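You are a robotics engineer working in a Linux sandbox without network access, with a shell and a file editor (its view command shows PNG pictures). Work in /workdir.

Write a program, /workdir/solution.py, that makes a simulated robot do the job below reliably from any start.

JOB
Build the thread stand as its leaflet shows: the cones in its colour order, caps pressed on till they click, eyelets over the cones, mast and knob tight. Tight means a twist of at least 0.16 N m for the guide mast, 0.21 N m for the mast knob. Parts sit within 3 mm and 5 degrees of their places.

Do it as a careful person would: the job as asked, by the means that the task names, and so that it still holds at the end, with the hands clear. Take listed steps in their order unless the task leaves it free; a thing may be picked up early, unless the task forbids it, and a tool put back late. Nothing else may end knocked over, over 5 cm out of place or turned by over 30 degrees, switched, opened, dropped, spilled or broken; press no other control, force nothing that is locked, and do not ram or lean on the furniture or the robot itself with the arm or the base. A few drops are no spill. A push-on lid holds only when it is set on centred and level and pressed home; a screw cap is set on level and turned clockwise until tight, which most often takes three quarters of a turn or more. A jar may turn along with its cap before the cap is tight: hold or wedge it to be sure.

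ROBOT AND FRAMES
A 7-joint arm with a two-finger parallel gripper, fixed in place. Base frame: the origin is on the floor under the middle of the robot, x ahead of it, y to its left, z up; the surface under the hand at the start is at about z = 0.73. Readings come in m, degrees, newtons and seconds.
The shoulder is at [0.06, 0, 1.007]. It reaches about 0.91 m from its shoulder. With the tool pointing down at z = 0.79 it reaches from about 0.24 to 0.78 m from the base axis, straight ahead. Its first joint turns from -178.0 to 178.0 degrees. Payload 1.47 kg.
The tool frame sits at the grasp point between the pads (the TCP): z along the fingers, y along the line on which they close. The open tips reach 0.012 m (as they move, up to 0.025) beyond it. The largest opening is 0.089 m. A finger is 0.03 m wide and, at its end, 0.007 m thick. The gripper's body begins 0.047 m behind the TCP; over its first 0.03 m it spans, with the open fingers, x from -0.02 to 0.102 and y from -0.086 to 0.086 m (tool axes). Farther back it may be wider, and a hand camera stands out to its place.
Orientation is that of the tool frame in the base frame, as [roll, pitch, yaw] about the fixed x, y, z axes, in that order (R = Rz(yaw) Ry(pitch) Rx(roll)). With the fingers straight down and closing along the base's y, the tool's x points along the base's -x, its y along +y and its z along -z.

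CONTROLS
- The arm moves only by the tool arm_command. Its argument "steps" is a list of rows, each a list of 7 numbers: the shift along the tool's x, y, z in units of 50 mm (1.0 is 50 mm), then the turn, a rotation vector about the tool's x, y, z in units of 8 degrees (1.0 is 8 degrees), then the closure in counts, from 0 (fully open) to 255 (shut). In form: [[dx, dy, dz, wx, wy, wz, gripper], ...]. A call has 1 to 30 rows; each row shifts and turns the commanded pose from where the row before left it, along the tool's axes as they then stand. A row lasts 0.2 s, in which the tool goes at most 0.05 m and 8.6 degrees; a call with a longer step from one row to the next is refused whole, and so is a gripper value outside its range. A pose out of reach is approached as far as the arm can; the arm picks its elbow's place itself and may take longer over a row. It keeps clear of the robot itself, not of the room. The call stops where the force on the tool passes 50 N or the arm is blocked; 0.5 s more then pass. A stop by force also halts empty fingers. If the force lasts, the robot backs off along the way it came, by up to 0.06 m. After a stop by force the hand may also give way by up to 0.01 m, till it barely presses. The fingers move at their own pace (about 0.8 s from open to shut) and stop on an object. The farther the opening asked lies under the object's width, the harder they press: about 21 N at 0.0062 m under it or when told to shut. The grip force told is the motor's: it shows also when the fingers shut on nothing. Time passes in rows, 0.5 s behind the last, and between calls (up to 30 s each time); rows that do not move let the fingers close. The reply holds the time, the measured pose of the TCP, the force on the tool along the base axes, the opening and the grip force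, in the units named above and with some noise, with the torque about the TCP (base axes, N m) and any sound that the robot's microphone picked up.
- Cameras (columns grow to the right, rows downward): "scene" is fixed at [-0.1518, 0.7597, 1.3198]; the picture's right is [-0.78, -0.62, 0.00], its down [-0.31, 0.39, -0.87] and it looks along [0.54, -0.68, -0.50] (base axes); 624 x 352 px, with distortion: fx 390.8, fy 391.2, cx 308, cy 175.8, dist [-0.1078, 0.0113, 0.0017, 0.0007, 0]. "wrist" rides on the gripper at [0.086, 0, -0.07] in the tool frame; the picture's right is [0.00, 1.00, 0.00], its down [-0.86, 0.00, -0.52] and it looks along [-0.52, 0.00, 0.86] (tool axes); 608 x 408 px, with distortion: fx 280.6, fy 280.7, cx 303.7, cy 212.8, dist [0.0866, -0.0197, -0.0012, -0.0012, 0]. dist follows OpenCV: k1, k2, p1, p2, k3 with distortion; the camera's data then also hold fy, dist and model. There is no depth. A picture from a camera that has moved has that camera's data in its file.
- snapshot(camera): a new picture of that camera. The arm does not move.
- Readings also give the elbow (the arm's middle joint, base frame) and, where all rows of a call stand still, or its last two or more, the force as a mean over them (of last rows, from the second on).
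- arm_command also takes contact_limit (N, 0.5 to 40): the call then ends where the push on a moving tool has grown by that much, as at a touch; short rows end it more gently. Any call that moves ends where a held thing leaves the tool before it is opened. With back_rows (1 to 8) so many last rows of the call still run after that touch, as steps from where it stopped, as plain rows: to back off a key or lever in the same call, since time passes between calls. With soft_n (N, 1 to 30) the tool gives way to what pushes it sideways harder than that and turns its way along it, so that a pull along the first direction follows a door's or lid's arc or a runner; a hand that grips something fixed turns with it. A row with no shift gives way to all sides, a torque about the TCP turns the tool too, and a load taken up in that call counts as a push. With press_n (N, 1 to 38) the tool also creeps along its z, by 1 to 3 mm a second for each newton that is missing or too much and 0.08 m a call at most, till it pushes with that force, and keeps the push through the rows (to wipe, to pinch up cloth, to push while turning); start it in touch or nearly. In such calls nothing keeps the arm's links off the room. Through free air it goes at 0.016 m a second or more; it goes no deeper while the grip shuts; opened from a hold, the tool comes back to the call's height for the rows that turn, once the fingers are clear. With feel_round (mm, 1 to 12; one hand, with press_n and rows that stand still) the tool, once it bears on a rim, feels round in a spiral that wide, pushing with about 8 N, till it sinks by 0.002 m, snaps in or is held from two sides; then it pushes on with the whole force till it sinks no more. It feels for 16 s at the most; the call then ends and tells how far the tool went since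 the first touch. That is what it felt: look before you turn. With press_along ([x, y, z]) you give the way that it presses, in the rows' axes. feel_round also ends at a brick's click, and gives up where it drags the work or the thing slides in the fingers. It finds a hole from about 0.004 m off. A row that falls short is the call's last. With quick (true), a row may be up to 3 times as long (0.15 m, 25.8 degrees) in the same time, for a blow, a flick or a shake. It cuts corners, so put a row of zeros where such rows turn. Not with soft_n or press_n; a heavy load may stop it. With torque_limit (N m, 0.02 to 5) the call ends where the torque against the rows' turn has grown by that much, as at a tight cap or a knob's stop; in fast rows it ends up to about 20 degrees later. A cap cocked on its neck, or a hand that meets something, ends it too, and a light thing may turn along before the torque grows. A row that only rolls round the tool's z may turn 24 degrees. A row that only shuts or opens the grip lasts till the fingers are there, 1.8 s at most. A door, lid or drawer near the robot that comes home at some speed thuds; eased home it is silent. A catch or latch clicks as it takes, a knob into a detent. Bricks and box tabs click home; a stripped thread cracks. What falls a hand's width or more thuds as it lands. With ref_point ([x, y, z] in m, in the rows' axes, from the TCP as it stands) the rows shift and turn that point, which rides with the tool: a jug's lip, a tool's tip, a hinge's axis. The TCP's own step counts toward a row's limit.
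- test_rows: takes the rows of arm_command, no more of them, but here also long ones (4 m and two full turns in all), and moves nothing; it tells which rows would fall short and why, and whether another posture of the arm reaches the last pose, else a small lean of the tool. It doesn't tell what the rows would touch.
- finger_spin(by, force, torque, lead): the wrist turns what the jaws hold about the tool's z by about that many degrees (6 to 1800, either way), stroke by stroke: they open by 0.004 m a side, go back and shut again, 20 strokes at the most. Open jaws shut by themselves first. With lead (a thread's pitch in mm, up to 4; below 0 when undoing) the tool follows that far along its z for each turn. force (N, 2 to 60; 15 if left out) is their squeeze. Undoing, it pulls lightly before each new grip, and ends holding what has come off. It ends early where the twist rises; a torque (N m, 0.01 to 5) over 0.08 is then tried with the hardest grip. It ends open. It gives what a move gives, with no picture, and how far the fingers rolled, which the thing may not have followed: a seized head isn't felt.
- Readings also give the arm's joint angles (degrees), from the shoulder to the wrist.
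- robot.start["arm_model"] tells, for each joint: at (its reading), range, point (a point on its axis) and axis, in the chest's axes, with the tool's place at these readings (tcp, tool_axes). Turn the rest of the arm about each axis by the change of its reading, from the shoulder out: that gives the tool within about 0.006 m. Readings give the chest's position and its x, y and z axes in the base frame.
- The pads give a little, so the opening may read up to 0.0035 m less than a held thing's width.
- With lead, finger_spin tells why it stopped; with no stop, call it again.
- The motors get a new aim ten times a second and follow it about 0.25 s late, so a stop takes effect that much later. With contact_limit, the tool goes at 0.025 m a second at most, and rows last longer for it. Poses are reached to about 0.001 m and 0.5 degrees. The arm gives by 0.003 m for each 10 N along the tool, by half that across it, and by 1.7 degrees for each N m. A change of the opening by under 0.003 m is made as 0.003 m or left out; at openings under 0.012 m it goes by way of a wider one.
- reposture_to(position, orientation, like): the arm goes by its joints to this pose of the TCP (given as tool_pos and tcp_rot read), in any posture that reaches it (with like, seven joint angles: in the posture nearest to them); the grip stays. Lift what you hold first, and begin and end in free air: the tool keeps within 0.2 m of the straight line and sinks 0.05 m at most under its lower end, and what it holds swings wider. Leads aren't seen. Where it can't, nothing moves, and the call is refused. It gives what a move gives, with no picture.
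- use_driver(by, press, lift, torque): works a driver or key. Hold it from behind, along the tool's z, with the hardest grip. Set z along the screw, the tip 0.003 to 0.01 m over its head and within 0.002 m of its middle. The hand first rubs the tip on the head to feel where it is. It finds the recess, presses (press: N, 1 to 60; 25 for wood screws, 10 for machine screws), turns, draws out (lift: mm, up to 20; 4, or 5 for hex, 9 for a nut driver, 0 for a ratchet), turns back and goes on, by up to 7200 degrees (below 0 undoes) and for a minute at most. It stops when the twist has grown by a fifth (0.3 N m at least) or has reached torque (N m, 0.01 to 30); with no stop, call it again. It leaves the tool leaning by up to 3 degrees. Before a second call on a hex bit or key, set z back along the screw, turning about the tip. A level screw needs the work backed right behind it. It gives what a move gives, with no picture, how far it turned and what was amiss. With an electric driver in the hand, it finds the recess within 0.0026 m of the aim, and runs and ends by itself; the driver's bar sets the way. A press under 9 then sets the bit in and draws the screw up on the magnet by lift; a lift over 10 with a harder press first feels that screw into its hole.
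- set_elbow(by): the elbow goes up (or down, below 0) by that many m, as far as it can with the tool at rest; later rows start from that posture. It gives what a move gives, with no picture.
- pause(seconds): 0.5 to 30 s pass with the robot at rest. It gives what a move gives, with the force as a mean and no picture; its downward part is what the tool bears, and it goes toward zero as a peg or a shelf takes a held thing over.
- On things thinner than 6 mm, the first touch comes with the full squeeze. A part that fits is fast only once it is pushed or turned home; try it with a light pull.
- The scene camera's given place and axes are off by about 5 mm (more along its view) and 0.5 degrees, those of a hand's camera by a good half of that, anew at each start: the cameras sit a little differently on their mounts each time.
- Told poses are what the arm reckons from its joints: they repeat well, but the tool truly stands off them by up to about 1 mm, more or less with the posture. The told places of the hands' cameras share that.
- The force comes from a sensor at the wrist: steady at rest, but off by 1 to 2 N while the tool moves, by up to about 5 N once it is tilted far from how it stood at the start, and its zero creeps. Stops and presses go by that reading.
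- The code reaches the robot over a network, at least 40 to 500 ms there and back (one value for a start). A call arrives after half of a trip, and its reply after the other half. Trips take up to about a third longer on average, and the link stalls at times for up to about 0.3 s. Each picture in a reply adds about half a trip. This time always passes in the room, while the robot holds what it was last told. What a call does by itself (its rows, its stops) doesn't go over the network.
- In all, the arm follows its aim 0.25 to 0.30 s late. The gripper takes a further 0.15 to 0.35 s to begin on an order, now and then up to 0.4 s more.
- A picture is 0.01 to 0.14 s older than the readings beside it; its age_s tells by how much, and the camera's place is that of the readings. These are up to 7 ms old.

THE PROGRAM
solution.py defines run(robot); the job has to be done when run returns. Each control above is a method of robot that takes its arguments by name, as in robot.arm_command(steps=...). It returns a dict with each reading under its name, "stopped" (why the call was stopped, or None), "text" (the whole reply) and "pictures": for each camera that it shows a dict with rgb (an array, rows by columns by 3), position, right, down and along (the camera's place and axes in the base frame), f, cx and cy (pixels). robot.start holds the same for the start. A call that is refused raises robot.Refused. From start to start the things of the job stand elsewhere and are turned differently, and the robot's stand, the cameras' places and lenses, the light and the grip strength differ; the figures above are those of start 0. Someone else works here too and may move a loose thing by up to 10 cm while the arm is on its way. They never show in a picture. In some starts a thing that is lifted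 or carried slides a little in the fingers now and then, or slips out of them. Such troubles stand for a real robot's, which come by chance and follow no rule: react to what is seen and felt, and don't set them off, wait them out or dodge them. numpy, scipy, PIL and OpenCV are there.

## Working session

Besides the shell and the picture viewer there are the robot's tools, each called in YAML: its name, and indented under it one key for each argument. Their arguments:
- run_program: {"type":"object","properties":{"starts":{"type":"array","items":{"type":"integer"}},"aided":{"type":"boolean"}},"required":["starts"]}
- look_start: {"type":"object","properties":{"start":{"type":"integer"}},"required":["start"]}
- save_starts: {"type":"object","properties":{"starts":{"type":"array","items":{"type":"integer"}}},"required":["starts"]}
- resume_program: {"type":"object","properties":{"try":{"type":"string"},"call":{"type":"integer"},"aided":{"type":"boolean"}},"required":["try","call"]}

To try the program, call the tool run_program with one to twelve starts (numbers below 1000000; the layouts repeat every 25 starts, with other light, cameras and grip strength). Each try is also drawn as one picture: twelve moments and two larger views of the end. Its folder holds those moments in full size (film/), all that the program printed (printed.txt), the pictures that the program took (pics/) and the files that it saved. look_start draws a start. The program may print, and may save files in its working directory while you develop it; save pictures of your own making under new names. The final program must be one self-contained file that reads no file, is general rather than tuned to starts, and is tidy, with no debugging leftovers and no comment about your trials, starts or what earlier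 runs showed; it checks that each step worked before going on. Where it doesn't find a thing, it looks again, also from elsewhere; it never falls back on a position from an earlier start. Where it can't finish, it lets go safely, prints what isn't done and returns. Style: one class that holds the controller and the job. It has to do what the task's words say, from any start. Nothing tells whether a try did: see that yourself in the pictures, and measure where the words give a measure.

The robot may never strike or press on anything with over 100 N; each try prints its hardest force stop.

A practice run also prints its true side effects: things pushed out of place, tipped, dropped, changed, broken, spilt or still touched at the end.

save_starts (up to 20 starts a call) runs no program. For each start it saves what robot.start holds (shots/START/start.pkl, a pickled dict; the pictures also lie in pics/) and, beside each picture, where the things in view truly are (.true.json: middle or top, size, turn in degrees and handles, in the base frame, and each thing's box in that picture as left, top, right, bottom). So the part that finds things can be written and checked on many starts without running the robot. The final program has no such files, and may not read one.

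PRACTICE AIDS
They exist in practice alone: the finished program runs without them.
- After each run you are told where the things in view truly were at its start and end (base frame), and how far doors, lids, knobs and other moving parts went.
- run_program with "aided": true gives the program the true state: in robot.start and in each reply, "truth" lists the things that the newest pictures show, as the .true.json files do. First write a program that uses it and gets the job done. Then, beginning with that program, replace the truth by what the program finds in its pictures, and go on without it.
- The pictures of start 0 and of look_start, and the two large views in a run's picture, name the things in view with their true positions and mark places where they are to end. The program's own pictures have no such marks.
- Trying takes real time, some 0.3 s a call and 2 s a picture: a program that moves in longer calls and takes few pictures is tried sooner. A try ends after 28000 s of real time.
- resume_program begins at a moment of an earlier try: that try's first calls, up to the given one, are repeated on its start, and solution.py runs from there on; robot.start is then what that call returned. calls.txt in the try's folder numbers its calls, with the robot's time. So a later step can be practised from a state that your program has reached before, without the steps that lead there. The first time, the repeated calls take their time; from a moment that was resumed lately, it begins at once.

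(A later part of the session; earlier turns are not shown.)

```bash
cd /workdir; cat src/c_arm.py; sed -n 1,420p src/d_job.py
```

```text
# ---------------------------------------------------------------- the arm

def tool_axes(bearing, lean):
    """Orientations in which the camera looks along a bearing and the hand leans the same way."""
    return turned(np.multiply.outer(bearing, UP)) @ turned(np.multiply.outer(lean, [0.0, 1.0, 0.0])) @ TOOL_DOWN


def to_polar(positions, rotations):
    """Tool poses as radius, azimuth, height, the camera's bearing against the azimuth, and the lean (x, y)."""
    arm = positions - SHOULDER
    swing = facing(-rotations[..., 2])
    bearing = heading(-(np.swapaxes(swing, -1, -2) @ rotations)[..., 0])
    return np.stack([np.hypot(arm[..., 0], arm[..., 1]), heading(arm), arm[..., 2], (bearing - heading(arm)) % 360,
                     *rotation_vector(swing).T[:2]], -1)


def from_polar(rows):
    radius, azimuth, height, wrist, lean_x, lean_y = rows.T
    return (SHOULDER + radius[:, None] * level_axes(azimuth) + height[:, None] * UP,
            turned(np.c_[lean_x, lean_y, 0 * lean_x]) @ tool_axes(azimuth + wrist, 0.0))


def arm_frames(arm, joints):
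    """For rows of joint angles: a point on each joint's axis, these axes, and the tool's poses."""
    shift, rotation = np.zeros((len(joints), 3)), np.tile(np.eye(3), (len(joints), 1, 1))
    points, axes = [], []
    for point, axis, change in zip(arm.points, arm.axes, (joints - arm.at).T):
        points.append(shift + rotation @ point)
        axes.append(rotation @ axis)
        rotation = rotation @ turned(change[:, None] * axis)
        shift = points[-1] - rotation @ point
    return np.stack(points, 1), np.stack(axes, 1), (shift + rotation @ arm.tool[0], rotation @ arm.tool[1])


def solve_arm(arm, positions, rotations):
    """Joint angles for tool poses with the elbow up, the joints' places, and which poses are well within reach."""
    polar = to_polar(positions, rotations)
    joints = np.array([0, 10, 0, 100, 0, 70, 180.0]) + np.outer(polar[:, 1], np.eye(7)[0]) - np.outer(polar[:, 3], np.eye(7)[6])
    for _ in range(16):
        points, axes, (tcp, tool) = arm_frames(arm, joints)
        miss = np.c_[(positions - tcp) / 300, np.radians(rotation_vector(rotations @ tool.transpose(0, 2, 1)))]
        effect = np.concatenate([np.cross(axes, tcp[:, None] - points) / 300, axes], 2)
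        effect[:, 2] = 0
        step = effect @ np.linalg.solve(effect.transpose(0, 2, 1) @ effect + 1e-3 * np.eye(6), miss[..., None])
        joints += np.degrees(step[..., 0]).clip(-20, 20)
    within = ((joints > arm.ranges[:, 0] + 6) & (joints < arm.ranges[:, 1] - 6)).all(1)
    return joints, points, within & (np.abs(miss).max(1) < 0.003) & (joints[:, 3] > 38) & (joints[:, 5] > 20)


# ---------------------------------------------------------------- the fixed things

def match_base(views):
    """The base's pose from two of its holes and its outline, or None."""
    z = TABLE_Z + MAT_THICKNESS + BASE_THICKNESS
    positions, rotations = [], []
    for view in views:
        dots = on_level(view, dark_dots(view, z, 12.2), z)
        for first, second in np.argwhere(np.abs(np.linalg.norm(dots[:, None] - dots, axis=-1) - 76) < 7):
            rotation = turned(UP * (heading(dots[first] - dots[second]) - 90))
            positions += [dots[first] - rotation @ hole for hole in HOLES[:3]]
            rotations += [rotation] * 3
    if not positions:
        return None
    positions, rotations = np.array(positions), np.array(rotations)
    best = np.argmax(match(BASE, positions, rotations, views, 2.5)[0] + match(PLATE, positions, rotations, views, 5)[0])
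    pose = climb(BASE, (positions[best], rotations[best]), views, [1.5, 1.5, 4, 0, 0, 1])
    outline, shown = match(PLATE, pose[0][None], pose[1][None], views, 4)
    return pose if quality(BASE, pose, views) > 0.8 and shown[0] > 330 and outline[0] > 0.4 * shown[0] else None


def match_shift(things, views):
    """The motion along the table that fits these pairs of shape and pose clearly better to the pictures, or None."""
    random, centre, best = np.random.default_rng(0), things[0][1][0], np.zeros(3)
    for k in range(8):
        moves = np.vstack([np.zeros(3), best, best + random.normal(size=(200 if k else 4000, 3)) * [22, 22, 2.5] * 0.5 ** k / (1 + bool(k))])
        turns = turned(moves[:, 2:] * UP)
        shifts = centre + moves * [1, 1, 0] - turns @ centre
        support = sum(match(shape, shifts + turns @ pose[0], turns @ pose[1], views, 4 * 0.7 ** k)[0] for shape, pose in things)
        best = moves[support.argmax()]
    return (shifts[support.argmax()], turns[support.argmax()]) if support.max() > 1.3 * support[0] + 50 else None


def match_mat(base, views):
    """Points on the mat's top, from the four edges round the base."""
    centre, distances, reaches = np.array([-55, 0, -BASE_THICKNESS]), np.arange(100, 520.0), []
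    for rotation in spun(base, [0, 90, 180, 270])[1]:
        support, _ = match(MAT_EDGE, placed(base, centre) + distances[:, None] * rotation[:, 0],
                           np.tile(rotation, (len(distances), 1, 1)), views)
        reaches.append(distances[np.convolve(support, [1, 2, 3, 2, 1], 'same').argmax()])
    return placed(base, box_points(centre - [*reaches[2:], 0], centre + [*reaches[:2], 0], 1.4))


def match_leaflet(base, views):
    grid = np.stack(np.meshgrid(np.arange(80, 240, 8), np.arange(-160, 161, 10), np.arange(-24, 25, 3)), -1).reshape(-1, 3)
    positions = placed(base, np.c_[grid[:, :2], np.full(len(grid), -BASE_THICKNESS - MAT_THICKNESS)])
    rotations = turned(grid[:, 2:] * UP) @ base[1]
    best = match(LEAFLET, positions, rotations, views, 5)[0].argmax()
    return climb(LEAFLET, (positions[best], rotations[best]), views, [5, 5, 0, 0, 0, 2])


def read_colours(leaflet, view):
    """The cones' colours from left to right in the leaflet's picture, or None where it is not plain to see."""
    pixels = project(view, placed(leaflet, LEAFLET_CONES))
    free = sample(view.free, pixels, cv2.INTER_NEAREST) > 0
    sideways = {colour: LEAFLET_CONES[free & (sample(layer(view, colour)[..., 3], pixels) > 1.5), 1] for colour in COLOURS}
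    if min(len(ys) for ys in sideways.values()) < 40:
        return None
    order = sorted(COLOURS, key=lambda colour: -np.median(sideways[colour]))
    return order if np.all(np.abs(np.diff([np.median(sideways[colour]) for colour in order]) + 19) < 7) else None


# ---------------------------------------------------------------- the controller and the job

# Where the survey looks, in the base's frame: x, y, the camera's bearing, the hand's lean.
SURVEY = ((-80, -20, -90, 0), (-60, -170, -90, 10), (37, -300, 180, 15), (37, 0, 180, 15), (37, 300, 180, 15),
          (-60, 200, 90, 10))
SEARCH_ORDER = (*COLOURS, 'cap', 'knob', 'guide', 'mast', 'seat', 'pin')
BEARINGS = np.arange(0, 360, 10.0)
# Ways to take a part, from the safest down: the hand's clearance, how much wider than the part it opens, the least
# bite, and how far off centre and askew the grip may be.
ROOMY = Record(clearance=4, spare=17, bite=2, offsets=[0.0], rolls=[0.0])
NARROW = altered(ROOMY, clearance=2, spare=10)
CRAMPED = Record(clearance=1, spare=8, bite=-1, offsets=[0.0, -10, 10], rolls=[0.0, -13, 13])
WORKSPACE = 630.0  # The hand stays this near the base to either side: a wall may stand at the table's end.


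class ThreadStandBuilder:
    """Moves the arm, keeps a model of the table, and builds the stand. A step that goes wrong raises RuntimeError."""

    def __init__(self, robot):
        self.robot = robot
        self.troubles = RuntimeError, robot.Refused
        model = robot.start['arm_model']
        chest = np.array(robot.start['chest position']) * 1000, np.array(robot.start['chest axes']).T
        self.arm = Record(at=np.array(model['at']), ranges=np.array(model['range']),
                          points=placed(chest, np.array(model['point']) * 1000), axes=unit(np.array(model['axis']) @ chest[1].T),
                          tool=compose(chest, (np.array(model['tcp']) * 1000, np.array(model['tool_axes']).T)))
        self.read(robot.start)
        self.closure = 0
        self.clicked = False
        self.mount = np.zeros(3), np.eye(3)
        self.base = self.leaflet = self.mat = self.held = None
        self.floor = self.ground = np.full(MAP_SIZE, TABLE_Z + 280, np.float32)
        self.parts = [Record(kind=kind, shape=SHAPES[kind], handling=HANDLING[kind], pose=None, fitted=False)
                      for kind in SEARCH_ORDER for _ in range(4 if kind in ('cap', 'seat', 'pin') else 1)]
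        self.stands = []
        self.surveys = self.refusals = 0
        self.missed = []
        self.failed_picks = []
        self.first_views = []

    # ------------------------------------------------------------ moving

    def read(self, reply):
        self.tool = np.array(reply['tool_pos']) * 1000, Rotation.from_euler('xyz', reply['tcp_rot'], degrees=True).as_matrix()
        self.force = np.array(reply.get('mean force', reply['contact_force']))
        self.opening = reply['opening'] * 1000
        self.joints = np.array(reply['joint angles'])
        self.stopped = reply['stopped'] or ''
        self.report = reply['text']

    def send(self, steps, **limits):
        """Runs rows of (shift, turn) in the tool's axes. Tells whether one of the limits ended them."""
        rows = [[*(np.asarray(step, float) / [50, 50, 50, 8, 8, 8]).tolist(), self.closure] for step in steps]
        for first in range(0, len(rows), 30):
            self.read(self.robot.arm_command(steps=rows[first:first + 30], **limits))
            self.clicked |= 'snap' in self.report
            if self.stopped:
                break
        if self.held and (self.opening < 4 or 'left the tool' in self.stopped):
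            part, self.held = self.held, None
            part.pose = compose(self.tool, part.grasp)
            raise RuntimeError(f'the {part.kind} slipped out of the fingers')
        if self.stopped and not limits:
            raise RuntimeError(f'the arm was stopped: {self.stopped}')
        return bool(self.stopped)

    def set_opening(self, opening):
        self.closure = int(np.clip(round((88.9 - opening) / 0.349), 0, 255))

    def grip(self, opening):
        self.set_opening(opening)
        self.send([np.zeros(6)])

    def shift(self, vector, step=10.0, **limits):
        count = int(np.linalg.norm(vector) / step) + 1
        return self.send([np.r_[vector @ self.tool[1] / count, 0, 0, 0]] * count, **limits)

    def wrist(self):
        """The camera's bearing against the azimuth, counted as the last joint has it."""
        joint = 180 - self.joints[6]
        return joint + wrapped(to_polar(*self.tool)[3] - joint)

    def route(self, goal):
        """The arc round the robot from the tool to a pose, as rows of polar poses."""
        start, end = to_polar(*self.tool), to_polar(*goal)
        start[3] = self.wrist()
        if abs(wrapped(end[3] - start[3])) < 8:
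            end[3] = start[3] + wrapped(end[3] - start[3])
        return np.linspace(start, end, 70)

    def follow(self, route, step, **limits):
        """Goes along a route, easing in and out."""
        def steps(rows):
            positions, rotations = from_polar(rows)
            return np.c_[np.einsum('ni,nij->nj', np.diff(positions, axis=0), rotations[:-1]),
                         rotation_vector(rotations[:-1].transpose(0, 2, 1) @ rotations[1:])]

        way = np.r_[0, np.cumsum((np.linalg.norm(steps(route).reshape(-1, 2, 3), axis=2) / [step, 7.5]).max(1) + 1e-6)]
        count = int(way[-1]) + 1
        marks = np.cumsum(np.r_[0, 0.5, np.ones(count - 1), 0.5] if count > 1 else [0, 1]) / count * way[-1]
        return self.send(steps(np.transpose([np.interp(marks, way, column) for column in route.T])), **limits)

    def glide(self, goal, step=25.0, **limits):
        return self.follow(self.route(goal), step, **limits)

    def clear_route(self, goal):
        """The lowest route that passes over everything and is within reach. It may begin and end above the poses."""
        widest = max(self.opening, 88.9 - 0.349 * self.closure)
        points = np.vstack([hand_points(widest), box_points((-15, -widest / 2, 23), (15, widest / 2, 24), 8)])
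        if self.held:
            points = np.vstack([points, placed(self.held.grasp, self.held.shape.sparse)])
        heights, options = widened(np.maximum(self.heights(), self.base[0][2] + 5), 14), []
        for bow in (0, -50, -100, -160, 50):
            route = self.route(goal)
            route[:, 0] += bow * np.sin(np.linspace(0, np.pi, len(route)))
            positions, rotations = from_polar(route)
            need = route[:, 2] + lift_needed(positions, rotations, points, heights, 16)
            way = np.r_[0, np.cumsum(np.linalg.norm(np.diff(positions + rotations @ CAMERA, axis=0), axis=1))]
            route[:, 2] = (need - 1.5 * (np.abs(way - way[:, None]) - 20).clip(0)).max(1)
            short = ~solve_arm(self.arm, *from_polar(route[::4]))[2] | (route[::4, 0] < 270)
            options.append((route[:, 2].mean() + route[:, 2].max() + abs(bow) / 3 + 30 * short.sum(), route))
        return min(options, key=lambda option: option[0])[1]

    def is_over(self, pose):
        """Whether the hand has only to go up or down to reach a pose, but for a little."""
        return (np.linalg.norm((self.tool[0] - pose[0])[:2]) < 10 and np.sum(self.tool[1] * pose[1]) > 2.85 and
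                abs(np.ptp(self.route(pose)[:, 3])) < 90)

    def travel(self, goal):
        """Goes up as far as the things on the way ask, across, and down to a pose."""
        for _ in range(4):
            if not self.is_over(goal):
                route = self.clear_route(goal)
                if route[0, 2] > self.tool[0][2] + 3:
                    self.shift(UP * (route[0, 2] - self.tool[0][2]), 30)
                    route += np.outer(np.linspace(1, 0, len(route)) ** 4, self.route(goal)[0] - route[0])
                self.follow(route, 40)
            if self.is_over(goal):
                if np.linalg.norm(self.tool[0] - goal[0]) > 2 or np.sum(self.tool[1] * goal[1]) < 2.999:
                    self.glide(goal)
                return
        raise RuntimeError('the arm fell short of a pose')

    def unwind(self):
        """Brings the elbow back over the arm, high above the table."""
        self.shift(UP * max(1090 - self.tool[0][2], 0), 30)
        azimuth = to_polar(*self.tool)[1]
        wrist = np.clip(self.wrist(), 70, 290)
        position = SHOULDER + 450 * level_axes([azimuth])[0] + 1100 * UP
        self.read(self.robot.reposture_to(position=(position / 1000).tolist(),
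                                          orientation=[180.0, 0.0, float(wrapped(azimuth + wrist + 180))],
                                          like=[float(azimuth), 0, 0, 100, 0, 80, float(180 - wrist)]))

    # ------------------------------------------------------------ room and reach

    def heights(self, without=None):
        """The height map of all that stands on the table."""
< truncated lines 271-278 >
...margins)
        positions = positions + lifts[:, None] * UP
        world = positions[:, None] + points @ rotations.transpose(0, 2, 1)
        index = cells(world)
        crowding = sum(np.sqrt((wide[index] + 1 > world[..., 2]).sum(1)) * weight for wide, weight in zip(maps.wide, (1.0, 0.4)))
        joints, places, reached = solve_arm(self.arm, positions, rotations)
        forearm = places[:, 3:4] + np.linspace(0, 1, 12)[:, None] * (places[:, 4:5] - places[:, 3:4])
        reached &= (forearm[..., 2] - 65 > maps.arm[cells(forearm)]).all(1)
        reached &= np.linalg.norm((world - SHOULDER)[..., :2], axis=-1).min(1) > 125
        reached &= np.abs((world - self.base[0]) @ self.base[1][:, 1]).max(1) < WORKSPACE
        strain = (np.abs(joints[:, 6]) - 140).clip(0) / 5 + (35 - joints[:, 5]).clip(0) / 5 + (62 - joints[:, 3]).clip(0) / 3
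        return lifts, np.where(reached, crowding + strain, np.inf)

    def maps(self, heights, others=None, reach=4):
        """Height maps widened for the hand's least and its comfortable clearance, and for the forearm's."""
        others = heights if others is None else others
        return Record(near=widened(heights, reach), wide=[widened(others, 8), widened(others, 14)],
                      arm=cv2.dilate(heights, np.ones((55, 55), np.uint8)))

    def upright_at(self, point, opening):
        """The best pose with the fingers straight down and the TCP over this point."""
        positions, rotations = np.tile(point, (len(BEARINGS), 1)), tool_axes(BEARINGS, 0.0)
        lifts, costs = self.rate(positions, rotations, opening, self.maps(self.heights()))
        return point, rotations[np.argmin(costs + lifts + np.abs(to_polar(positions, rotations)[:, 3] - self.wrist()) / 90)]

    # ------------------------------------------------------------ looking

    def snap(self):
        return make_view(self.robot.snapshot(camera='wrist')['pictures']['wrist'], self.tool, self.opening, self.mount)

    def look_at(self, point, distance, bearing, lean=0.0, subject=None):
        """Takes a picture of a point, as nearly from the wanted side as room and reach allow."""
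        turns, tips = (grid.ravel() for grid in np.meshgrid(np.arange(-180, 180, 15.0), [0, 15, -15, 30, -30]))
        rotations = tool_axes(bearing + turns, lean + tips)
        eyes = point - rotations @ unit(np.array([-0.36, 0, 1])) * distance
        positions = eyes - rotations @ CAMERA
        heights = self.heights(subject)
        lifts, costs = self.rate(positions, rotations, 89, self.maps(self.heights() + 16, reach=14))
        sight = point + np.linspace(0.12, 0.9, 60)[:, None] * (eyes + lifts[:, None] * UP - point)[:, None]
        hidden = (widened(heights, 8)[cells(sight)] > sight[..., 2]).any(1)
        costs += np.abs(turns) / 15 + np.abs(tips) / 8 + lifts / 12 + 8 * hidden
        best = np.argmin(costs)
        if np.isinf(costs[best]):
            return self.look_at(point + unit((SHOULDER - point) * [1, 1, 0]) * 60, distance, bearing, lean, subject)
        self.set_opening(89)
        self.travel((positions[best] + UP * lifts[best], rotations[best]))
        return self.snap()

    def look_round(self, point, distance, count, subject=None):
        """Pictures of a point from several sides, beginning at the side that the wrist is nearest to."""
        wrists = np.linspace(75, 285, 3)[:count]
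        wrists = wrists if self.wrist() < 180 else 360 - wrists
        return [self.look_at(point, distance, heading(point - SHOULDER) + wrist, 0, subject) for wrist in wrists]

    def find_base(self):
        """Looks round from where the hand is, since the room beyond the table is not known."""
        view = make_view(self.robot.start['pictures']['wrist'], self.tool, self.opening, self.mount)
        self.unwind()
        azimuth = to_polar(*self.tool)[1]
        for swing, wrist in ((0, 270), (0, 180), (0, 90), (12, 60), (12, 300), (-12, 300), (-12, 60), (0, 120), (0, 240)):
            self.base = match_base([view])
            if self.base:
                return
            self.glide([axis[0] for axis in from_polar(np.array([[460, azimuth + swing, 1090, wrist, 0, 0]]))], 40)
            view = self.snap()
        raise RuntimeError('the base is not in sight')

    def survey(self):
        """Pictures of the whole table, from other sides each time."""
        bearing = heading(self.base[1][:, 0]) + (0, 30, -30)[self.surveys % 3]
        self.surveys += 1
        places = SURVEY if self.wrist() > 180 else SURVEY[::-1]
        return [self.look_at(placed(self.base, (x, y, -BASE_THICKNESS)), 430, bearing + turn, lean) for x, y, turn, lean in places]

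    def calibrate(self, views, rise):
        """Fits the camera's mount and the base's pose to the base's holes; its height may be off by about rise."""
        self.base, self.mount = refine(BASE, self.base, views, [20, 20, rise, 0.01, 0.01, 5], mount=self.mount,
                                       reaches=(8, 6, 4, 3, 2, 1.5, 1.5))
        if quality(BASE, self.base, views) < 0.8:
            raise RuntimeError('the holes of the base do not agree between the pictures')

    def chart(self):
        """Draws the height maps of what parts can lie on, and of all that stays where it is."""
        table = np.full(MAP_SIZE, self.base[0][2] - BASE_THICKNESS - MAT_THICKNESS, np.float32)
        level = self.base[0][2] - BASE_THICKNESS
        self.mat[:, 2] = level
        clouds = {kind: [placed((np.r_[pose[0][:2], level], pose[1]), STANDS[kind]) for other, pose in self.stands if other == kind]
                  for kind in STANDS}
        self.floor = raised(table, self.mat, placed(self.base, PLATE.dense), *clouds['guide'])
        self.ground = raised(self.floor, placed(self.leaflet, LEAFLET.dense), *clouds['pin'], *clouds['mast'])

    def feel_base(self):
        """Takes the base's height from a touch with the shut fingers."""
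        self.set_opening(0)
        self.travel(self.upright_at(placed(self.base, (12, 0, fingertip(0) + 18)), 0))
        if not self.shift(-UP * 32, 2.5, contact_limit=3):
            raise RuntimeError('the fingers did not touch the base')
        self.base[0][2] = self.tool[0][2] - fingertip(0)
        self.shift(UP * 20)

    def explore(self):
        """Finds the base, the surroundings and the parts, and returns the cones' order."""
        self.find_base()
        self.base[0][2] = TABLE_Z + MAT_THICKNESS + BASE_THICKNESS
        views = self.survey()
        self.calibrate(views, 1.0)
        self.mat, self.leaflet = match_mat(self.base, views), match_leaflet(self.base, views)
        self.chart()
        self.locate(views)
        views += self.confirm_pins(views)
        if not all(part.pose for part in self.parts):
            views += self.survey()
            self.locate(views)
        bearing = heading(self.base[1][:, 0])
        turns = (60, -70) if self.wrist() < 180 else (-70, 60)
        close = [self.look_at(self.base[0], 200, bearing + turns[0], -20)]
        self.feel_base()
        close.append(self.look_at(self.base[0], 200, bearing + turns[1], -20))
        self.calibrate(views + close, 0.1)
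        self.first_views = views
        for part in self.parts:
            if part.pose:
                part.pose = refine(part.shape, part.pose, views, [3, 3, 1, 0.5, 0.5, 1])
        self.stands = [(part.kind, part.pose if part.kind == 'guide' else (part.pose[0], self.base[1]))
                       for part in self.parts if part.pose and part.kind in STANDS]
        self.chart()
        return self.read_leaflet(views + close)

    def confirm_pins(self, views):
        """Finds the pins anew with closer pictures, which it returns: steel shows poorly, and they stand in the way."""
        pins = [part for part in self.parts if part.kind == 'pin' and part.pose]
        if not pins:
            return []
        closer = self.look_round(np.median([pin.pose[0] for pin in pins], 0) + 70 * UP, 330, 3)
        for pin in pins:
            pin.pose = None
        self.locate(views + closer)
        return closer

    def follow_board(self):
        """Looks whether the board has been shifted, and moves the model along with it."""
        views = self.look_round(self.base[0] + 40 * UP, 360, 2)
        fitted = [(part.shape, part.pose) for part in self.parts if part.fitted]
        shift = match_shift([(PLATE, self.base), (BASE, self.base), *fitted], views)
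        if shift:
            for part in self.parts:
                if part.pose and self.floor[cells(part.pose[0])] > self.mat[0, 2] - 1:
                    part.pose = compose(shift, part.pose)
            self.base, self.mat = compose(shift, self.base), placed(shift, self.mat)
            self.stands = [(kind, compose(shift, pose)) for kind, pose in self.stands]
            self.chart()

    def read_leaflet(self, views):
        for turn in (None, 35, -35, 60, -60):
            if turn is not None:
                patch = placed(self.leaflet, LEAFLET_CONES.mean(0))
                views = [self.look_at(patch, 280, heading(self.leaflet[1][:, 0]) + turn, -15)]
            orders = [order for order in (read_colours(self.leaflet, view) for view in views) if order]
            if orders and orders.count(orders[0]) == len(orders):
                return orders[0]
        raise RuntimeError('the leaflet could not be read')

    def spots(self, centre, reach, step):
        """Places round a centre where a part could rest."""
        offsets = np.arange(-reach, reach + 1, step)
        spots = centre + np.stack(np.meshgrid(offsets, offsets, 0), -1).reshape(-1, 3)
        spots = spots[self.on_table(spots)]
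        spots[:, 2] = self.floor[cells(spots)]
        return spots

    def on_table(self, points):
        local, sheet = placed(inverse(self.base), points), placed(inverse(self.leaflet), points)
        return ((np.abs(local[:, 0] + 10) < 235) & (np.abs(local[:, 1]) < 560) &
                ((sheet[:, 0] < -4) | (np.abs(sheet[:, 1]) > 214)))

    def find(self, kind, views, spots, wanted, others, shunned=()):
        """The best poses for parts of a kind over these spots: at rest or, failing that, caught on other things."""
        shape = SHAPES[kind]
        taken = [*((part.shape, part.pose) for part in others if kind in STANDS or part.kind != 'pin'), *shunned]
        poses = search(shape, views, guesses(kind, views, spots, self.ground), wanted, taken)
        if kind in STANDS or sum(quality(shape, pose, views) > 0.74 for pose in poses) == wanted:
            return poses
        heights = raised(self.ground, *(placed(part.pose, part.shape.dense) for part in others))
        alike = [part for part in others if part.shape.paint == shape.paint]
        for pose in search(shape, views, [caught(kind, covered(views, alike), spots, heights)], wanted, taken):
            pose = climb(shape, pose, views, [3, 3, 5] + [400 / (shape.length + 2 * shape.radius)] * 3)
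            poses += [pose] * (quality(shape, pose, views) > 0.7)
        return apart(shape, poses, views, wanted)

    def locate(self, views, centre=None, reach=620):
        """Searches the pictures for the parts that are missing."""
        centre = self.base[0] if centre is None else centre
        spots = self.spots(centre, reach, 4.0)
        for kind in SEARCH_ORDER:
            missing = [part for part in self.parts if part.kind == kind and not part.pose]
            if not missing or not len(spots):
                continue
            shape, others = SHAPES[kind], [part for part in self.parts if part.pose]
            seen = covered(views, [part for part in others if part.kind in COLOURS and shape.paint != 'white'])
            poses = self.find(kind, seen, spots, len(missing), others, self.mirages(shape))
            if shape.paint == 'steel' and self.first_views:
                rods = fallen_rods(kind, seen, self.base[0][2] - BASE_THICKNESS + 6, self.ground,
                                   lambda points: self.on_table(points) & (np.abs(points - centre).max(1) < reach + 50))
                taken = [(part.shape, part.pose) for part in others] + self.mirages(shape)
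                poses += search(shape, seen, rods, len(missing), taken, self.first_views)
                poses.sort(key=lambda pose: -quality(shape, pose, seen))
            for part, pose in zip(missing, poses):
                part.pose = pose

    def mirages(self, shape):
        """The poses at which a part was looked for in vain more than once."""
        poses = [pose for other, pose in self.missed if other is shape]
        return [(shape, pose) for pose in poses if sum(np.linalg.norm(pose[0] - other[0]) < 15 for other in poses) > 1]

    def recover(self, part, centre, goal):
        """Looks for a part that is not where it was: round a centre, on its counterpart, and all over the table."""
        part.pose = None
        centre = np.r_[centre[:2], self.base[0][2] - BASE_THICKNESS]
        for reach in (170, 620):
            views = self.look_round(centre, 340, 3) if reach < 200 else self.survey()
            if reach < 200 and np.linalg.norm((centre - goal[0])[:2]) < 60:
                part.pose = self.find_on_counterpart(part, goal, self.look_at_place(part, goal), 0.72)
            doubted = [(other, other.pose) for other in self.parts if other.pose and not other.fitted and other is not part and
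                       np.abs(other.pose[0] - centre).max() < reach - 20 and quality(other.shape, other.pose, views) < 0.6]
            for other, _ in doubted:
                other.pose = None
            self.locate(views, centre, reach)
            for other, pose in doubted:
                other.pose = other.pose or pose
            if part.pose:
                return
        self.missed.clear()

    def examine(self, part, views):
        """Takes a loose part's exact pose from close pictures."""
        shape, pose = part.shape, part.pose
        if quality(shape, pose, views) < 0.7:
            others = [other for other in self.parts if other.pose and other is not part]
            spots = self.spots(placed(pose, shape.middle), 18, 3.0)
            poses = [pose, *search(shape, views, [spun(pose, [0.0])], 1, [(other.shape, other.pose) for other in others])]
            if len(spots) and (shape.paint != 'steel' or pose[1][2, 2] > 0.9):
                poses += self.find(part.kind, views, spots, 1, others)
            pose = apart(shape, poses, views, 1)[0]
        pose = settle(part.kind, pose, views, self.floor)
        if quality(shape, pose, views) < 0.6:
            self.missed.append((shape, part.pose))
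            raise RuntimeError(f'the {part.kind} is not where it was')
        part.pose = pose

    def rests_squarely(self, part):
        under = widened(self.floor, 6)[cells(placed(part.pose, part.shape.sparse))]
        lowest = -widened(-self.floor, 6)[cells(placed(part.pose, part.shape.sparse))]
        return part.pose[1][2, 2] > 0.97 and (part.kind in STANDS or under.max() - lowest.min() < 3)
```

```bash
cd /workdir; sed -n 421,913p src/d_job.py
```

```text
    def look_at_place(self, part, goal):
        return self.look_round(placed(goal, part.shape.middle), 220, 2, part)

    def find_on_counterpart(self, part, goal, views, least):
        """The pose in which the pictures show a part at its place or on the way down to it, or None."""
        shape, handling = part.shape, part.handling
        if part.kind in ('seat', *COLOURS):
            shape = altered(shape, marks=shape.marks[:0])
        views = covered(views, [other for other in self.parts if other.fitted and other.kind in COLOURS and other is not part])
        rises = np.arange(0, min(handling.rim - handling.home, 30) - 2, 1.0)
        support, _ = match(shape, lifted(goal, rises)[0], np.tile(goal[1], (len(rises), 1, 1)), views, 1.5)
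        pose = lifted(goal, rises[np.argmax(support - 0.1 * np.abs(support).max() * (rises > 2))])
        if part.kind == 'guide':
            pose = self.measure_guide(pose, views)
        pose = refine(shape, pose, views, [0.5, 0.5, 3] + [3 if part.kind == 'guide' else 0.5] * 3)
        return pose if quality(shape, pose, views) > least else None

    def measure_guide(self, goal, views):
        """The pose of the guide, which can swing round the mast."""
        shape, swings = SHAPES['guide'], spun(goal, np.arange(-60, 60.1, 1.0))
        best = match(shape, *swings, views, 2.0)[0].argmax()
        return refine(shape, (goal[0], swings[1][best]), views, [0.5, 0.5, 1, 0.5, 2, 2], goal[1])

    # ------------------------------------------------------------ planning grasps

    def pick_options(self, part, hold, leans, room, maps, wrist):
        """For each lean of the hand against the part's axis, the best way to take it by a hold."""
        poses = [part.pose]
        if part.kind == 'pin':
            poses.append((placed(part.pose, UP * part.shape.length), part.pose[1] * [1, -1, -1]))
        for pose, lean in ((pose, lean) for pose in poses for lean in leans):
            level = heading(pose[1].T @ UP) if abs(pose[1][2, 2]) < 0.9999 else 0.0
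            spins = level + BEARINGS if part.kind != 'guide' else [180.0, 0.0] if leans is ANY_LEAN else [180.0]
            spins, offsets, rolls = (grid.ravel() for grid in np.meshgrid(spins, room.offsets, room.rolls))
            frames = spun(pose, spins)[1]
            square = frames @ tool_axes(0.0, lean)
            rotations = square @ turned(np.outer(rolls, [1.0, 0, 0]))
            usable = (np.abs(square[:, 2, 1]) < (0.7 if part.kind == 'guide' else 0.2)) & (rotations[:, 2, 2] < -0.4)
            if not usable.any():
                continue
            frames, square, rotations, offsets = frames[usable], square[usable], rotations[usable], offsets[usable]
            point = placed(pose, hold.point)
            positions = point - rotations[:, :, 2] * (fingertip(hold.width) - hold.bite) - rotations[:, :, 0] * offsets[:, None]
            lifts, costs = self.rate(positions, rotations, hold.width + room.spare, maps)
            across, bites = offsets - lifts * rotations[:, 2, 0], hold.bite + lifts * rotations[:, 2, 2]
            costs[(np.abs(across) > 13) | (bites < room.bite)] = np.inf
            costs += (np.abs(across) / 2 + 6 * (1 - bites / hold.bite) + 20 * np.abs(rotations[:, 2, 1]) +
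                      np.abs(to_polar(positions, rotations)[:, 3] - wrist) / 60 + abs(lean) / 4)
            for position, rotation in self.failed_picks:
                costs += 12 * (np.linalg.norm(positions - position, axis=1) < 30) * (np.sum(rotations * rotation, (1, 2)) > 2.9)
            best = np.argmin(costs)
            if np.isfinite(costs[best]):
                tool = positions[best] + UP * lifts[best], rotations[best]
                axes = square[best].T @ (pose[1] if part.kind == 'guide' else frames[best])
                yield Record(cost=costs[best], pick=tool, grasp=(placed(inverse(tool), point) - axes @ hold.point, axes),
                             hold=hold, opening=hold.width + room.spare)

    def place_option(self, part, option, goal, maps, fitting):
        """The best turn of the hand for bringing a held part to a goal: cost, tool pose, and the lift it needs."""
        shape, grasp = part.shape, option.grasp
        frames = turned(np.multiply.outer([0.0] if fitting and part.kind == 'guide' else BEARINGS, UP)) @ goal[1]
        feet, rotations = placed(goal, shape.middle) - frames @ shape.middle, frames @ grasp[1].T
        positions = feet - rotations @ grasp[0]
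        lifts, costs = self.rate(positions, rotations, option.hold.width + 12, maps)
        if fitting:
            most_lift = 90 if part.kind == 'seat' else 1.5
        else:
            most_lift = 9 if shape.length < 30 or goal[1][2, 2] < 0.5 else 1
            costs[lift_needed(feet, frames, shape.sparse, maps.wide[1], 0) > 2] = np.inf
        wrist = 325 if fitting and part.kind in TWISTS else to_polar(*option.pick)[3]
        costs += np.where(lifts > most_lift, np.inf, lifts / 6) + np.abs(to_polar(positions, rotations)[:, 3] - wrist) / 60
        best = np.argmin(costs)
        return costs[best], (positions[best], rotations[best]), lifts[best]

    def plan(self, part, choices, wrist, fitting):
        """The best way to take a part and bring it to a goal of the first list of choices that allows one, or None."""
        heights, others = self.heights(), self.heights(part)
        there, options = self.maps(others), {}
        holds, leans = (part.handling.holds[:1], part.handling.leans) if fitting else (part.handling.holds, ANY_LEAN)
        turns = [(goals, room) for goals in choices for room in (ROOMY, NARROW)]
        for goals, room in turns + [(goals, CRAMPED) for goals in choices if not fitting]:
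            if id(room) not in options:
                here = self.maps(heights, others, room.clearance)
                options[id(room)] = sorted((option for hold in holds for option in self.pick_options(part, hold, leans, room, here, wrist)),
                                           key=lambda option: option.cost)
            best = Record(cost=np.inf)
            for option, goal in ((option, goal) for option in options[id(room)] for goal in goals):
                if option.cost < best.cost and (goal[1] @ option.grasp[1][2])[2] < -0.3:
                    extra, place, lift = self.place_option(part, option, goal, there, fitting)
                    if option.cost + extra < best.cost:
                        best = altered(option, cost=option.cost + extra, place=place, lift=lift, fitting=fitting)
            if np.isfinite(best.cost):
                return best
        return None

    def plan_fitting(self, part, goal, wrist):
        return self.plan(part, [[goal]], wrist, True)

    def free_spots(self, part):
        """Places on the mat with room round them, in easy reach, and not where the part is now."""
        flat = (np.abs(self.heights(part) - self.mat[0, 2]) < 1).astype(np.uint8)
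        room = cv2.distanceTransform(flat, cv2.DIST_L2, 5) * MAP_CELL
        spots = self.mat[::97]
        away = np.linalg.norm((spots - placed(part.pose, part.shape.middle))[:, :2], axis=1)
        merit = (np.minimum(room[cells(spots)], 80) - away / 20 - 40 * (away < 40) -
                 np.abs(np.linalg.norm((spots - SHOULDER)[:, :2], axis=1) - 470) / 10)
        first = spots[np.argmax(merit)]
        return first, spots[np.argmax(merit - 100 * (np.linalg.norm(spots - first, axis=1) < 150))]

    def plan_tidying(self, part, wrist):
        """A way to set a part down on a free spot: as nearly upright as the hand can turn it, or else as it lies."""
        shape, tilt = part.shape, angle_between(UP, part.pose[1][:, 2])
        rests = [rest for rest in (20, 40, 60, 85) if rest < tilt - 30] if shape.length < 30 else []
        rests = [90] if part.kind == 'pin' else [0, *rests, *([angle_between(UP, resting_axes(part.kind, 360)[0]), 180] if tilt > 45 else [])]
        spots, choices = self.free_spots(part), []
        for rest in rests:
            rotations = turned(np.outer([rest, -rest] if rest % 180 else [rest], [0.0, 1.0, 0.0]))
            choices.append([(spot + UP * depth_below_middle(shape, rotation) - rotation @ shape.middle, rotation)
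                            for rotation in rotations for spot in spots])
        return self.plan(part, choices, wrist, False)

    # ------------------------------------------------------------ handling parts

    def hover_over(self, pose, least):
        """Goes above a pose, at least so high, and takes a picture."""
        points = hand_points(88.9 - 0.349 * self.closure if not self.held else self.opening)
        lift = lift_needed(pose[0][None], pose[1][None], points, widened(self.heights(), 4 if self.held else 10), 10)[0]
        self.travel(lifted(pose, max(lift, least)))
        return self.snap()

    def approach(self, part, goal):
        """Looks at a loose part from the side and from above its grip. Returns the plan to take it by, or None."""
        middle, distance, wrist = placed(part.pose, part.shape.middle), 170 + part.shape.length / 2, self.wrist()
        plan = self.rests_squarely(part) and self.plan_fitting(part, goal, wrist)
        if plan:
            wrist = to_polar(*plan.pick)[3]
            side = min((side for side in (wrist - 80, wrist + 80) if 55 < side < 305), key=lambda side: abs(side - self.wrist()))
            views = [self.look_at(middle, distance, heading(middle - SHOULDER) + side, 0, part)]
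        else:
            views = self.look_round(middle, distance + 20, 2, part)
            self.examine(part, views)
            plan = self.plan_fitting(part, goal, wrist) or self.plan_tidying(part, wrist)
        for _ in range(3):
            if not plan:
                break
            self.set_opening(plan.opening)
            view = self.hover_over(plan.pick, 45)
            views = [*(views[:2] if quality(part.shape, part.pose, [view]) > 0.4 else ()), view]
            self.examine(part, views)
            plan = self.plan_fitting(part, goal, self.wrist()) or self.plan_tidying(part, self.wrist())
            if plan and self.is_over(plan.pick):
                break
        return plan

    def take(self, part, plan):
        """Goes down on a part and grips it."""
        self.failed_picks.append(plan.pick)
        self.set_opening(plan.opening)
        self.travel(lifted(plan.pick, max(self.tool[0][2] - plan.pick[0][2], 20)))
        if self.glide(plan.pick, 5, contact_limit=4):
            self.shift(UP * 0.7)
        if self.tool[0][2] > plan.pick[0][2] + 4:
            raise RuntimeError(f'the fingers met something above the {part.kind}')
        self.grip(0)
        if not -5 < self.opening - plan.hold.width < 4:
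            raise RuntimeError(f'the fingers did not close on the {part.kind}')
        self.failed_picks.pop()
        point = placed(compose(inverse(self.tool), compose(plan.pick, plan.grasp)), plan.hold.point) * [1, 0, 1]
        part.grasp = point - plan.grasp[1] @ plan.hold.point, plan.grasp[1]
        part.slid, part.taken_at = 0.0, compose(self.tool, part.grasp)
        part.pitch_doubt = 0.4 if self.rests_squarely(part) else min(3.0, 120 / part.shape.length)
        self.held = part

    def release(self):
        part, self.held = self.held, None
        part.pose = compose(self.tool, part.grasp)
        self.grip(self.opening + 12)

    def check_hold(self, view):
        """Takes the held part's pose in the fingers from a picture. One picture tells little about distance, so the
        likeliest changes come first: none, a slide downward, and the guide's tipping."""
        part, axes = self.held, self.tool[1]
        shape, before = CLOSE_SHAPES[part.kind], compose(self.tool, part.grasp)
        pivot = placed(before, part.handling.holds[0].point)

        def moved(shifts, tips):
            turns = turned(np.multiply.outer(tips, axes[:, 1]))
            return pivot + turns @ (before[0] - pivot) + shifts, turns @ before[1]

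        def fit(start, slack, pitch):
            pose = refine(shape, start, [view], [slack, 0.4, slack, 0.3, pitch, 0.3], axes, reaches=(2.5, 1.5, 1.5))
            return evidence(shape, pose, [view]) + painted(pose[0][None], pose[1][None])[0], pose

        def painted(positions, rotations):
            return 0.4 * match(part.shape, positions, rotations, [view], 1.0)[0].clip(0) * (part.kind in ('cap', 'knob'))

        farthest = 42 if part.kind == 'pin' else min(24, shape.length * 0.6)
        moves = [(drop, 0.0) for drop in np.arange(-np.floor(part.slid), farthest)]
        moves += [(drop, tip) for drop in (0, 3) for tip in range(-24, 25, 3)] * (part.kind == 'guide')
        fits = []
        for drop, tip in moves:
            merit, pose = fit(moved(-UP * drop, tip), 0.7, 1.5 if tip else part.pitch_doubt)
            fits.append((merit - min(2 * abs(drop), 4) - min(abs(tip), 7), drop, pose))
        others = np.random.default_rng(0).normal(size=(9000, 4)) * np.repeat([[2, 0, 2, 2], [6, 0, 18, 7], [6, 0, 18, 1]], 3000, 0)
        others = others[(np.abs(others[:, 0]) < 14) & (others[:, 2] < farthest) & (others[:, 2] > -40)]
        poses, sizes = moved(others[:, :3] @ axes.T, others[:, 3]), np.linalg.norm(others, axis=1)
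        support = match(altered(shape, painted=-np.inf), *poses, [view])[0] + 2 * painted(*poses) - sizes / 5
        for k in np.argsort(-support)[:24]:
            merit, pose = fit((poses[0][k], poses[1][k]), 1.5, 2.0)
            fits.append((0.85 * merit - 3 - sizes[k] / 8, -part.slid, pose))
        _, drop, pose = max(fits, key=lambda fit: fit[0])
        part.slid += drop
        part.grasp = compose(inverse(self.tool), pose)

    def upright_hold(self, plan, foot):
        """The tool pose that gives the held part the orientation that the plan meant, with its foot at a point."""
        wanted, now = plan.place[1] @ plan.grasp[1], plan.place[1] @ self.held.grasp[1]
        turn = wanted @ now.T
        if self.held.kind != 'guide':
            turn = turned(unit(np.cross(now[:, 2], wanted[:, 2])) * angle_between(now[:, 2], wanted[:, 2]))
        return foot - turn @ plan.place[1] @ self.held.grasp[0], turn @ plan.place[1]

    def set_down(self, plan):
        self.check_hold(self.hover_over(plan.place, 35))
        place = self.upright_hold(plan, placed(plan.place, plan.grasp[0]))
        self.glide(lifted(place, 15 + plan.lift), 10, contact_limit=3)
        self.glide(lifted(place, plan.lift if plan.lift > 1 else -3), 2.5, contact_limit=3)
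        self.release()
        self.shift(UP * 30, 8)

    # ------------------------------------------------------------ fitting parts

    def aim(self, part, goal, view):
        """Where the axis is on which a part goes, by the picture from above it."""
        if part.kind in ('mast', 'pin'):
            base = refine(BASE, self.base, [view], [1, 1, 0.1, 0.01, 0.01, 0.05])
            return placed(compose(base, inverse(self.base)), goal[0])
        if part.kind in COLOURS:
            return goal[0]
        shape, foot, sway = {'seat': (SHAPES['pin'], -20, 0.3), 'cap': (PIN_END, -20, 0.3)}.get(part.kind, (SHAPES['mast'], 0, 0.05))
        seen = covered([view], [other for other in self.parts if other.kind == 'guide' and other.fitted] +
                       [altered(part, pose=compose(self.tool, part.grasp))])
        pose = refine(shape, (np.r_[goal[0][:2], self.base[0][2] + foot], np.eye(3)), seen, [0.6, 0.6, 0.2, sway, sway, 0.01],
                      reaches=(2.5, 1.5, 1.5))
        return placed(pose, UP * shape.length) if quality(shape, pose, seen) > 0.55 else goal[0]

    def foot(self):
        """Where the held part's foot is, with its height counted from the base's top."""
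        return placed(self.tool, self.held.grasp[0]) - UP * self.base[0][2]

    def enter(self, axis, lowest):
        """Pecks with the held part round an axis until it goes on, down to the height lowest at most.
        Tells whether it did."""
        handling = self.held.handling
        offsets = np.stack(np.meshgrid(*[np.arange(-3, 3.1, 0.2)] * 2), -1)
        spread = np.sum(offsets ** 2, -1)
        odds = np.exp(-spread / 0.8) + 0.03 * np.exp(-spread / 5)
        for _ in range(12):
            target = axis[:2] + offsets.reshape(-1, 2)[cv2.GaussianBlur(odds, (0, 0), 1.7).argmax()]
            for _ in range(3):
                miss = target - self.foot()[:2]
                if np.linalg.norm(miss) > 0.7:
                    self.shift(np.r_[miss, 0], contact_limit=6)
            self.shift(np.r_[(target - self.foot()[:2]) / 2, handling.rim - 3 - self.foot()[2]], 2, contact_limit=handling.push)
            if not self.stopped:
                self.shift(UP * (lowest - self.foot()[2]), 4, contact_limit=handling.push)
            if not self.stopped and lowest < handling.home:
                raise RuntimeError(f'the {self.held.kind} met nothing at its place')
            if self.is_on():
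                return True
            if self.foot()[2] > handling.rim + 2 or self.foot()[2] < handling.rim - 4.5:
                self.check_hold(self.snap())
                if self.is_on() or self.foot()[2] > handling.rim + handling.guide_in + 6:
                    return self.is_on()
            odds *= 1 - 0.9 * np.exp(-(np.sum((axis[:2] + offsets - self.foot()[:2]) ** 2, -1) / 0.3) ** 2)
            self.shift(UP * (3 + np.clip(handling.rim - self.foot()[2], 0, 4)))
        return False

    def is_on(self):
        return self.foot()[2] < self.held.handling.entered

    def run_down(self, part, most):
        """Turns the gripped part clockwise, stroke by stroke, until it is snug or has turned so far."""
        self.held, axis, width = None, part.pose[0], part.handling.holds[0].width
        while True:
            count = int(min(self.wrist() - 35, most) / 24)
            most -= 24 * count
            if self.send([(0, 0, THREAD_PITCH / 15, 0, 0, 24)] * count, torque_limit=0.12) or most < 24:
                return
            self.grip(width + 10)
            self.send([(0, 0, 0, 0, 0, -24)] * int((335 - self.wrist()) / 24))
            self.glide((np.r_[axis[:2], self.tool[0][2]], tool_axes(heading(-self.tool[1][:, 0]), 0.0)))
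            self.grip(0)
            if self.opening < width - 5:
                raise RuntimeError(f'the {part.kind} came off')

    def tighten(self, part):
        self.run_down(part, 3000)
        for twist in TWISTS[part.kind]:
            self.read(self.robot.finger_spin(by=120, force=20, torque=twist, lead=THREAD_PITCH))
            self.set_opening(part.handling.holds[0].width + 14)
            if 'rose to the t' in self.report:
                return
        raise RuntimeError(f'the {part.kind} did not get tight')

    def square_guide(self, within):
        """Swings the guide by an end of its bar until the eyelets are over the cones."""
        goal = compose(self.base, (STUD + UP * HANDLING['guide'].home, np.eye(3)))
        for _ in range(4):
            view = self.look_at(placed(goal, (-60, 0, 13)), 230, heading(goal[1][:, 0]) + 180)
            swing = wrapped(heading(self.measure_guide(goal, [view])[1][:, 0]) - heading(goal[1][:, 0]))
            if abs(swing) < within:
                return
            ends = np.array([(-60, y, fingertip(18) + 4) for y in (100, 100, -100, -100)])
            rotations = tool_axes(heading(goal[1][:, 0]) + np.array([90.0, -90, 90, -90]), 0.0)
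            best = np.argmin(sum(self.rate(placed(goal, ends), rotations, 45, self.maps(self.heights()))))
            way = [(goal[0] + turn @ goal[1] @ ends[best], turn @ rotations[best])
                   for turn in turned(np.outer(np.linspace(swing, 0, int(abs(swing) / 6) + 2), UP))]
            self.set_opening(45)
            self.travel(lifted(way[0], 30))
            if not self.glide(way[0], 5, contact_limit=3):
                self.grip(0)
                for pose in way[1:]:
                    self.glide(pose, 4, contact_limit=8)
                self.grip(40)
            self.shift(UP * 30, 10)
        if abs(swing) > 2.5:
            raise RuntimeError('the guide does not stay over the cones')

    def screw_knob(self, knob, free_turn):
        """Runs the knob down till the guide lies level but is still free, squares the guide, and tightens."""
        self.run_down(knob, free_turn)
        gripped = self.tool
        self.grip(45)
        self.shift(UP * 40, 12)
        self.square_guide(0.7)
        above = np.r_[knob.pose[0][:2], gripped[0][2]], tool_axes(to_polar(*gripped)[1] + 270, 0.0)
        self.set_opening(46)
        self.travel(lifted(above, 30))
        self.glide(above, 5, contact_limit=4)
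        self.grip(0)
        self.tighten(knob)
        self.shift(UP * 40, 12)
        self.square_guide(1.0)

    def press(self, most):
        """Pushes straight down in small steps till a click, and eases off again."""
        start, rest = self.tool[0], self.force
        for _ in range(12):
            if self.clicked or (self.force - rest)[2] > most or self.tool[0][2] < start[2] - 5:
                break
            self.shift(np.r_[(start - self.tool[0])[:2], -1.5], 1)
        self.shift(np.r_[(start - self.tool[0])[:2] - 0.15 * (self.force - rest)[:2], 0.3 * (self.force - rest)[2]], 3)

    def press_on(self, cap):
        if not self.clicked:
            self.press(21)
        self.release()
        if not self.clicked:
            self.shift(UP * 30)
            self.grip(0)
            self.travel(self.upright_at(cap.pose[0] + UP * (cap.shape.length + fingertip(0) + 18), 0))
            if self.shift(-UP * 26, 2.5, contact_limit=3):
                self.press(36)
        if not self.clicked:
            raise RuntimeError('a cap did not click')

    def put_on(self, part, plan, goal):
        """Brings the held part onto its counterpart."""
        handling, level = part.handling, self.base[0][2]
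        clear = handling.rim + handling.guide_in
        for _ in range(2):
            view = self.hover_over(lifted(plan.place, clear - handling.home), handling.hover - handling.guide_in)
            self.check_hold(view)
            axis = self.aim(part, goal, view)
            if part.kind == 'pin':
                self.glide(self.upright_hold(plan, np.r_[axis[:2], level + 20]), 5, contact_limit=3)
                self.check_hold(self.snap())
            self.glide(self.upright_hold(plan, np.r_[axis[:2], level + clear + 6]), 5, contact_limit=3)
            self.clicked = False
            if self.enter(axis, handling.home + plan.lift if plan.lift > 1.5 else handling.home - 12):
                return
            self.shift(UP * max(clear + 20 - self.foot()[2], 45), 5)
        self.refusals += 1
        raise RuntimeError(f'the {part.kind} would not go on')

    # ------------------------------------------------------------ the job

    def attempt(self, part, goal):
        """One go at fitting a part. It may only get it into a better position."""
        off = part.pose[0] - goal[0]
        begun = np.linalg.norm(off[:2]) < 3 and off[2] < part.handling.rim - part.handling.home and part.pose[1][2, 2] > 0.99
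        if begun and off[2] < 2.5 and part.kind not in ('cap', *TWISTS):
            part.pose, part.fitted = goal, True
            return
        plan = self.plan_fitting(part, goal, self.wrist()) if begun else self.approach(part, goal)
        if not plan:
            print(f'There is no way to take the {part.kind} as it lies.')
            return self.parts.sort(key=lambda other: other is part)
        self.take(part, plan)
        if begun:
            self.shift(-UP * (off[2] + 2), 3, contact_limit=6)
        else:
            self.shift(UP * 30, 8)
            if not plan.fitting:
                self.set_down(plan)
                return self.recover(part, placed(part.pose, part.shape.middle), goal)
            self.put_on(part, plan, goal)
        part.pose = compose(self.tool, part.grasp)
        if part.kind == 'knob':
            self.screw_knob(part, 0 if begun else KNOB_FREE_TURN)
        elif part.kind == 'mast':
            self.tighten(part)
        elif part.kind == 'cap':
            self.press_on(part)
        else:
            self.release()
        part.pose = goal
        self.shift(UP * 45, 12)
        part.fitted = self.sits(part, goal, [self.snap()]) or self.sits(part, goal, self.look_at_place(part, goal))
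        if not part.fitted:
            raise RuntimeError(f'the {part.kind} does not sit at its place')

    def sits(self, part, goal, views):
        pose = self.find_on_counterpart(part, goal, views, 0.6)
        return bool(pose) and np.abs(pose[0] - goal[0]).max() < 3

    def let_go(self):
        """Puts back what the hand still holds, and lifts the open hand clear."""
        try:
            if self.held:
                back = compose(self.held.taken_at, inverse(self.held.grasp))
                self.travel(lifted(back, 40))
                self.glide(lifted(back, -3), 3, contact_limit=3)
        except self.troubles as trouble:
            print(f'A part could not be put back, as {trouble}.')
            if self.held:
                self.shift(-UP * 300, 4, contact_limit=3)
        if self.held:
            self.release()
        else:
            self.grip(self.opening + 14)
        self.shift(UP * 40, 10, contact_limit=20)

    def step(self, kind, place):
        """Fits one part of a kind at a place on the base, trying again and looking for it as need be."""
        self.failed_picks, self.clicked, self.refusals, troubled = [], False, 0, False
        part = self.next_part(kind)
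        for _ in range(12):
            try:
                if troubled:
                    self.let_go()
                if abs(self.joints[2]) > 40:
                    self.unwind()
                if troubled:
                    self.follow_board()
                goal = compose(self.base, (place + UP * HANDLING[kind].home, np.eye(3)))
                if troubled or not part.pose:
                    self.recover(part, placed(part.pose, part.shape.middle) if part.pose else goal[0], goal)
                part, troubled = part if part.pose and troubled else self.next_part(kind), False
                if part.pose:
                    self.attempt(part, goal)
            except self.troubles as trouble:
                print(f'Trying again, as {trouble}.')
                troubled = True
            if part.fitted or self.refusals > 3:
                break
        if not part.fitted:
            raise RuntimeError(f'the {kind} could not be fitted')

    def next_part(self, kind):
        return min((part for part in self.parts if part.kind == kind and not part.fitted), key=lambda part: not part.pose)

    def steps(self, colours):
        return [('mast', STUD), *((kind, hole) for kind in ('pin', 'seat') for hole in HOLES), *zip(colours, HOLES),
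                *(('cap', hole) for hole in HOLES), ('guide', STUD), ('knob', STUD)]

    def build(self):
        try:
            for kind, place in self.steps(self.explore()):
                self.step(kind, place)
            print('The thread stand is built.')
        except self.troubles as trouble:
            print(f'Stopped, as {trouble}. Not fitted:', ', '.join(part.kind for part in self.parts if not part.fitted))
        try:
            self.let_go()
            self.shift(UP * max(1080 - self.tool[0][2], 0), 30)
        except self.troubles as trouble:
            print(f'The hand is not clear, as {trouble}.')


def run(robot):
    ThreadStandBuilder(robot).build()
```

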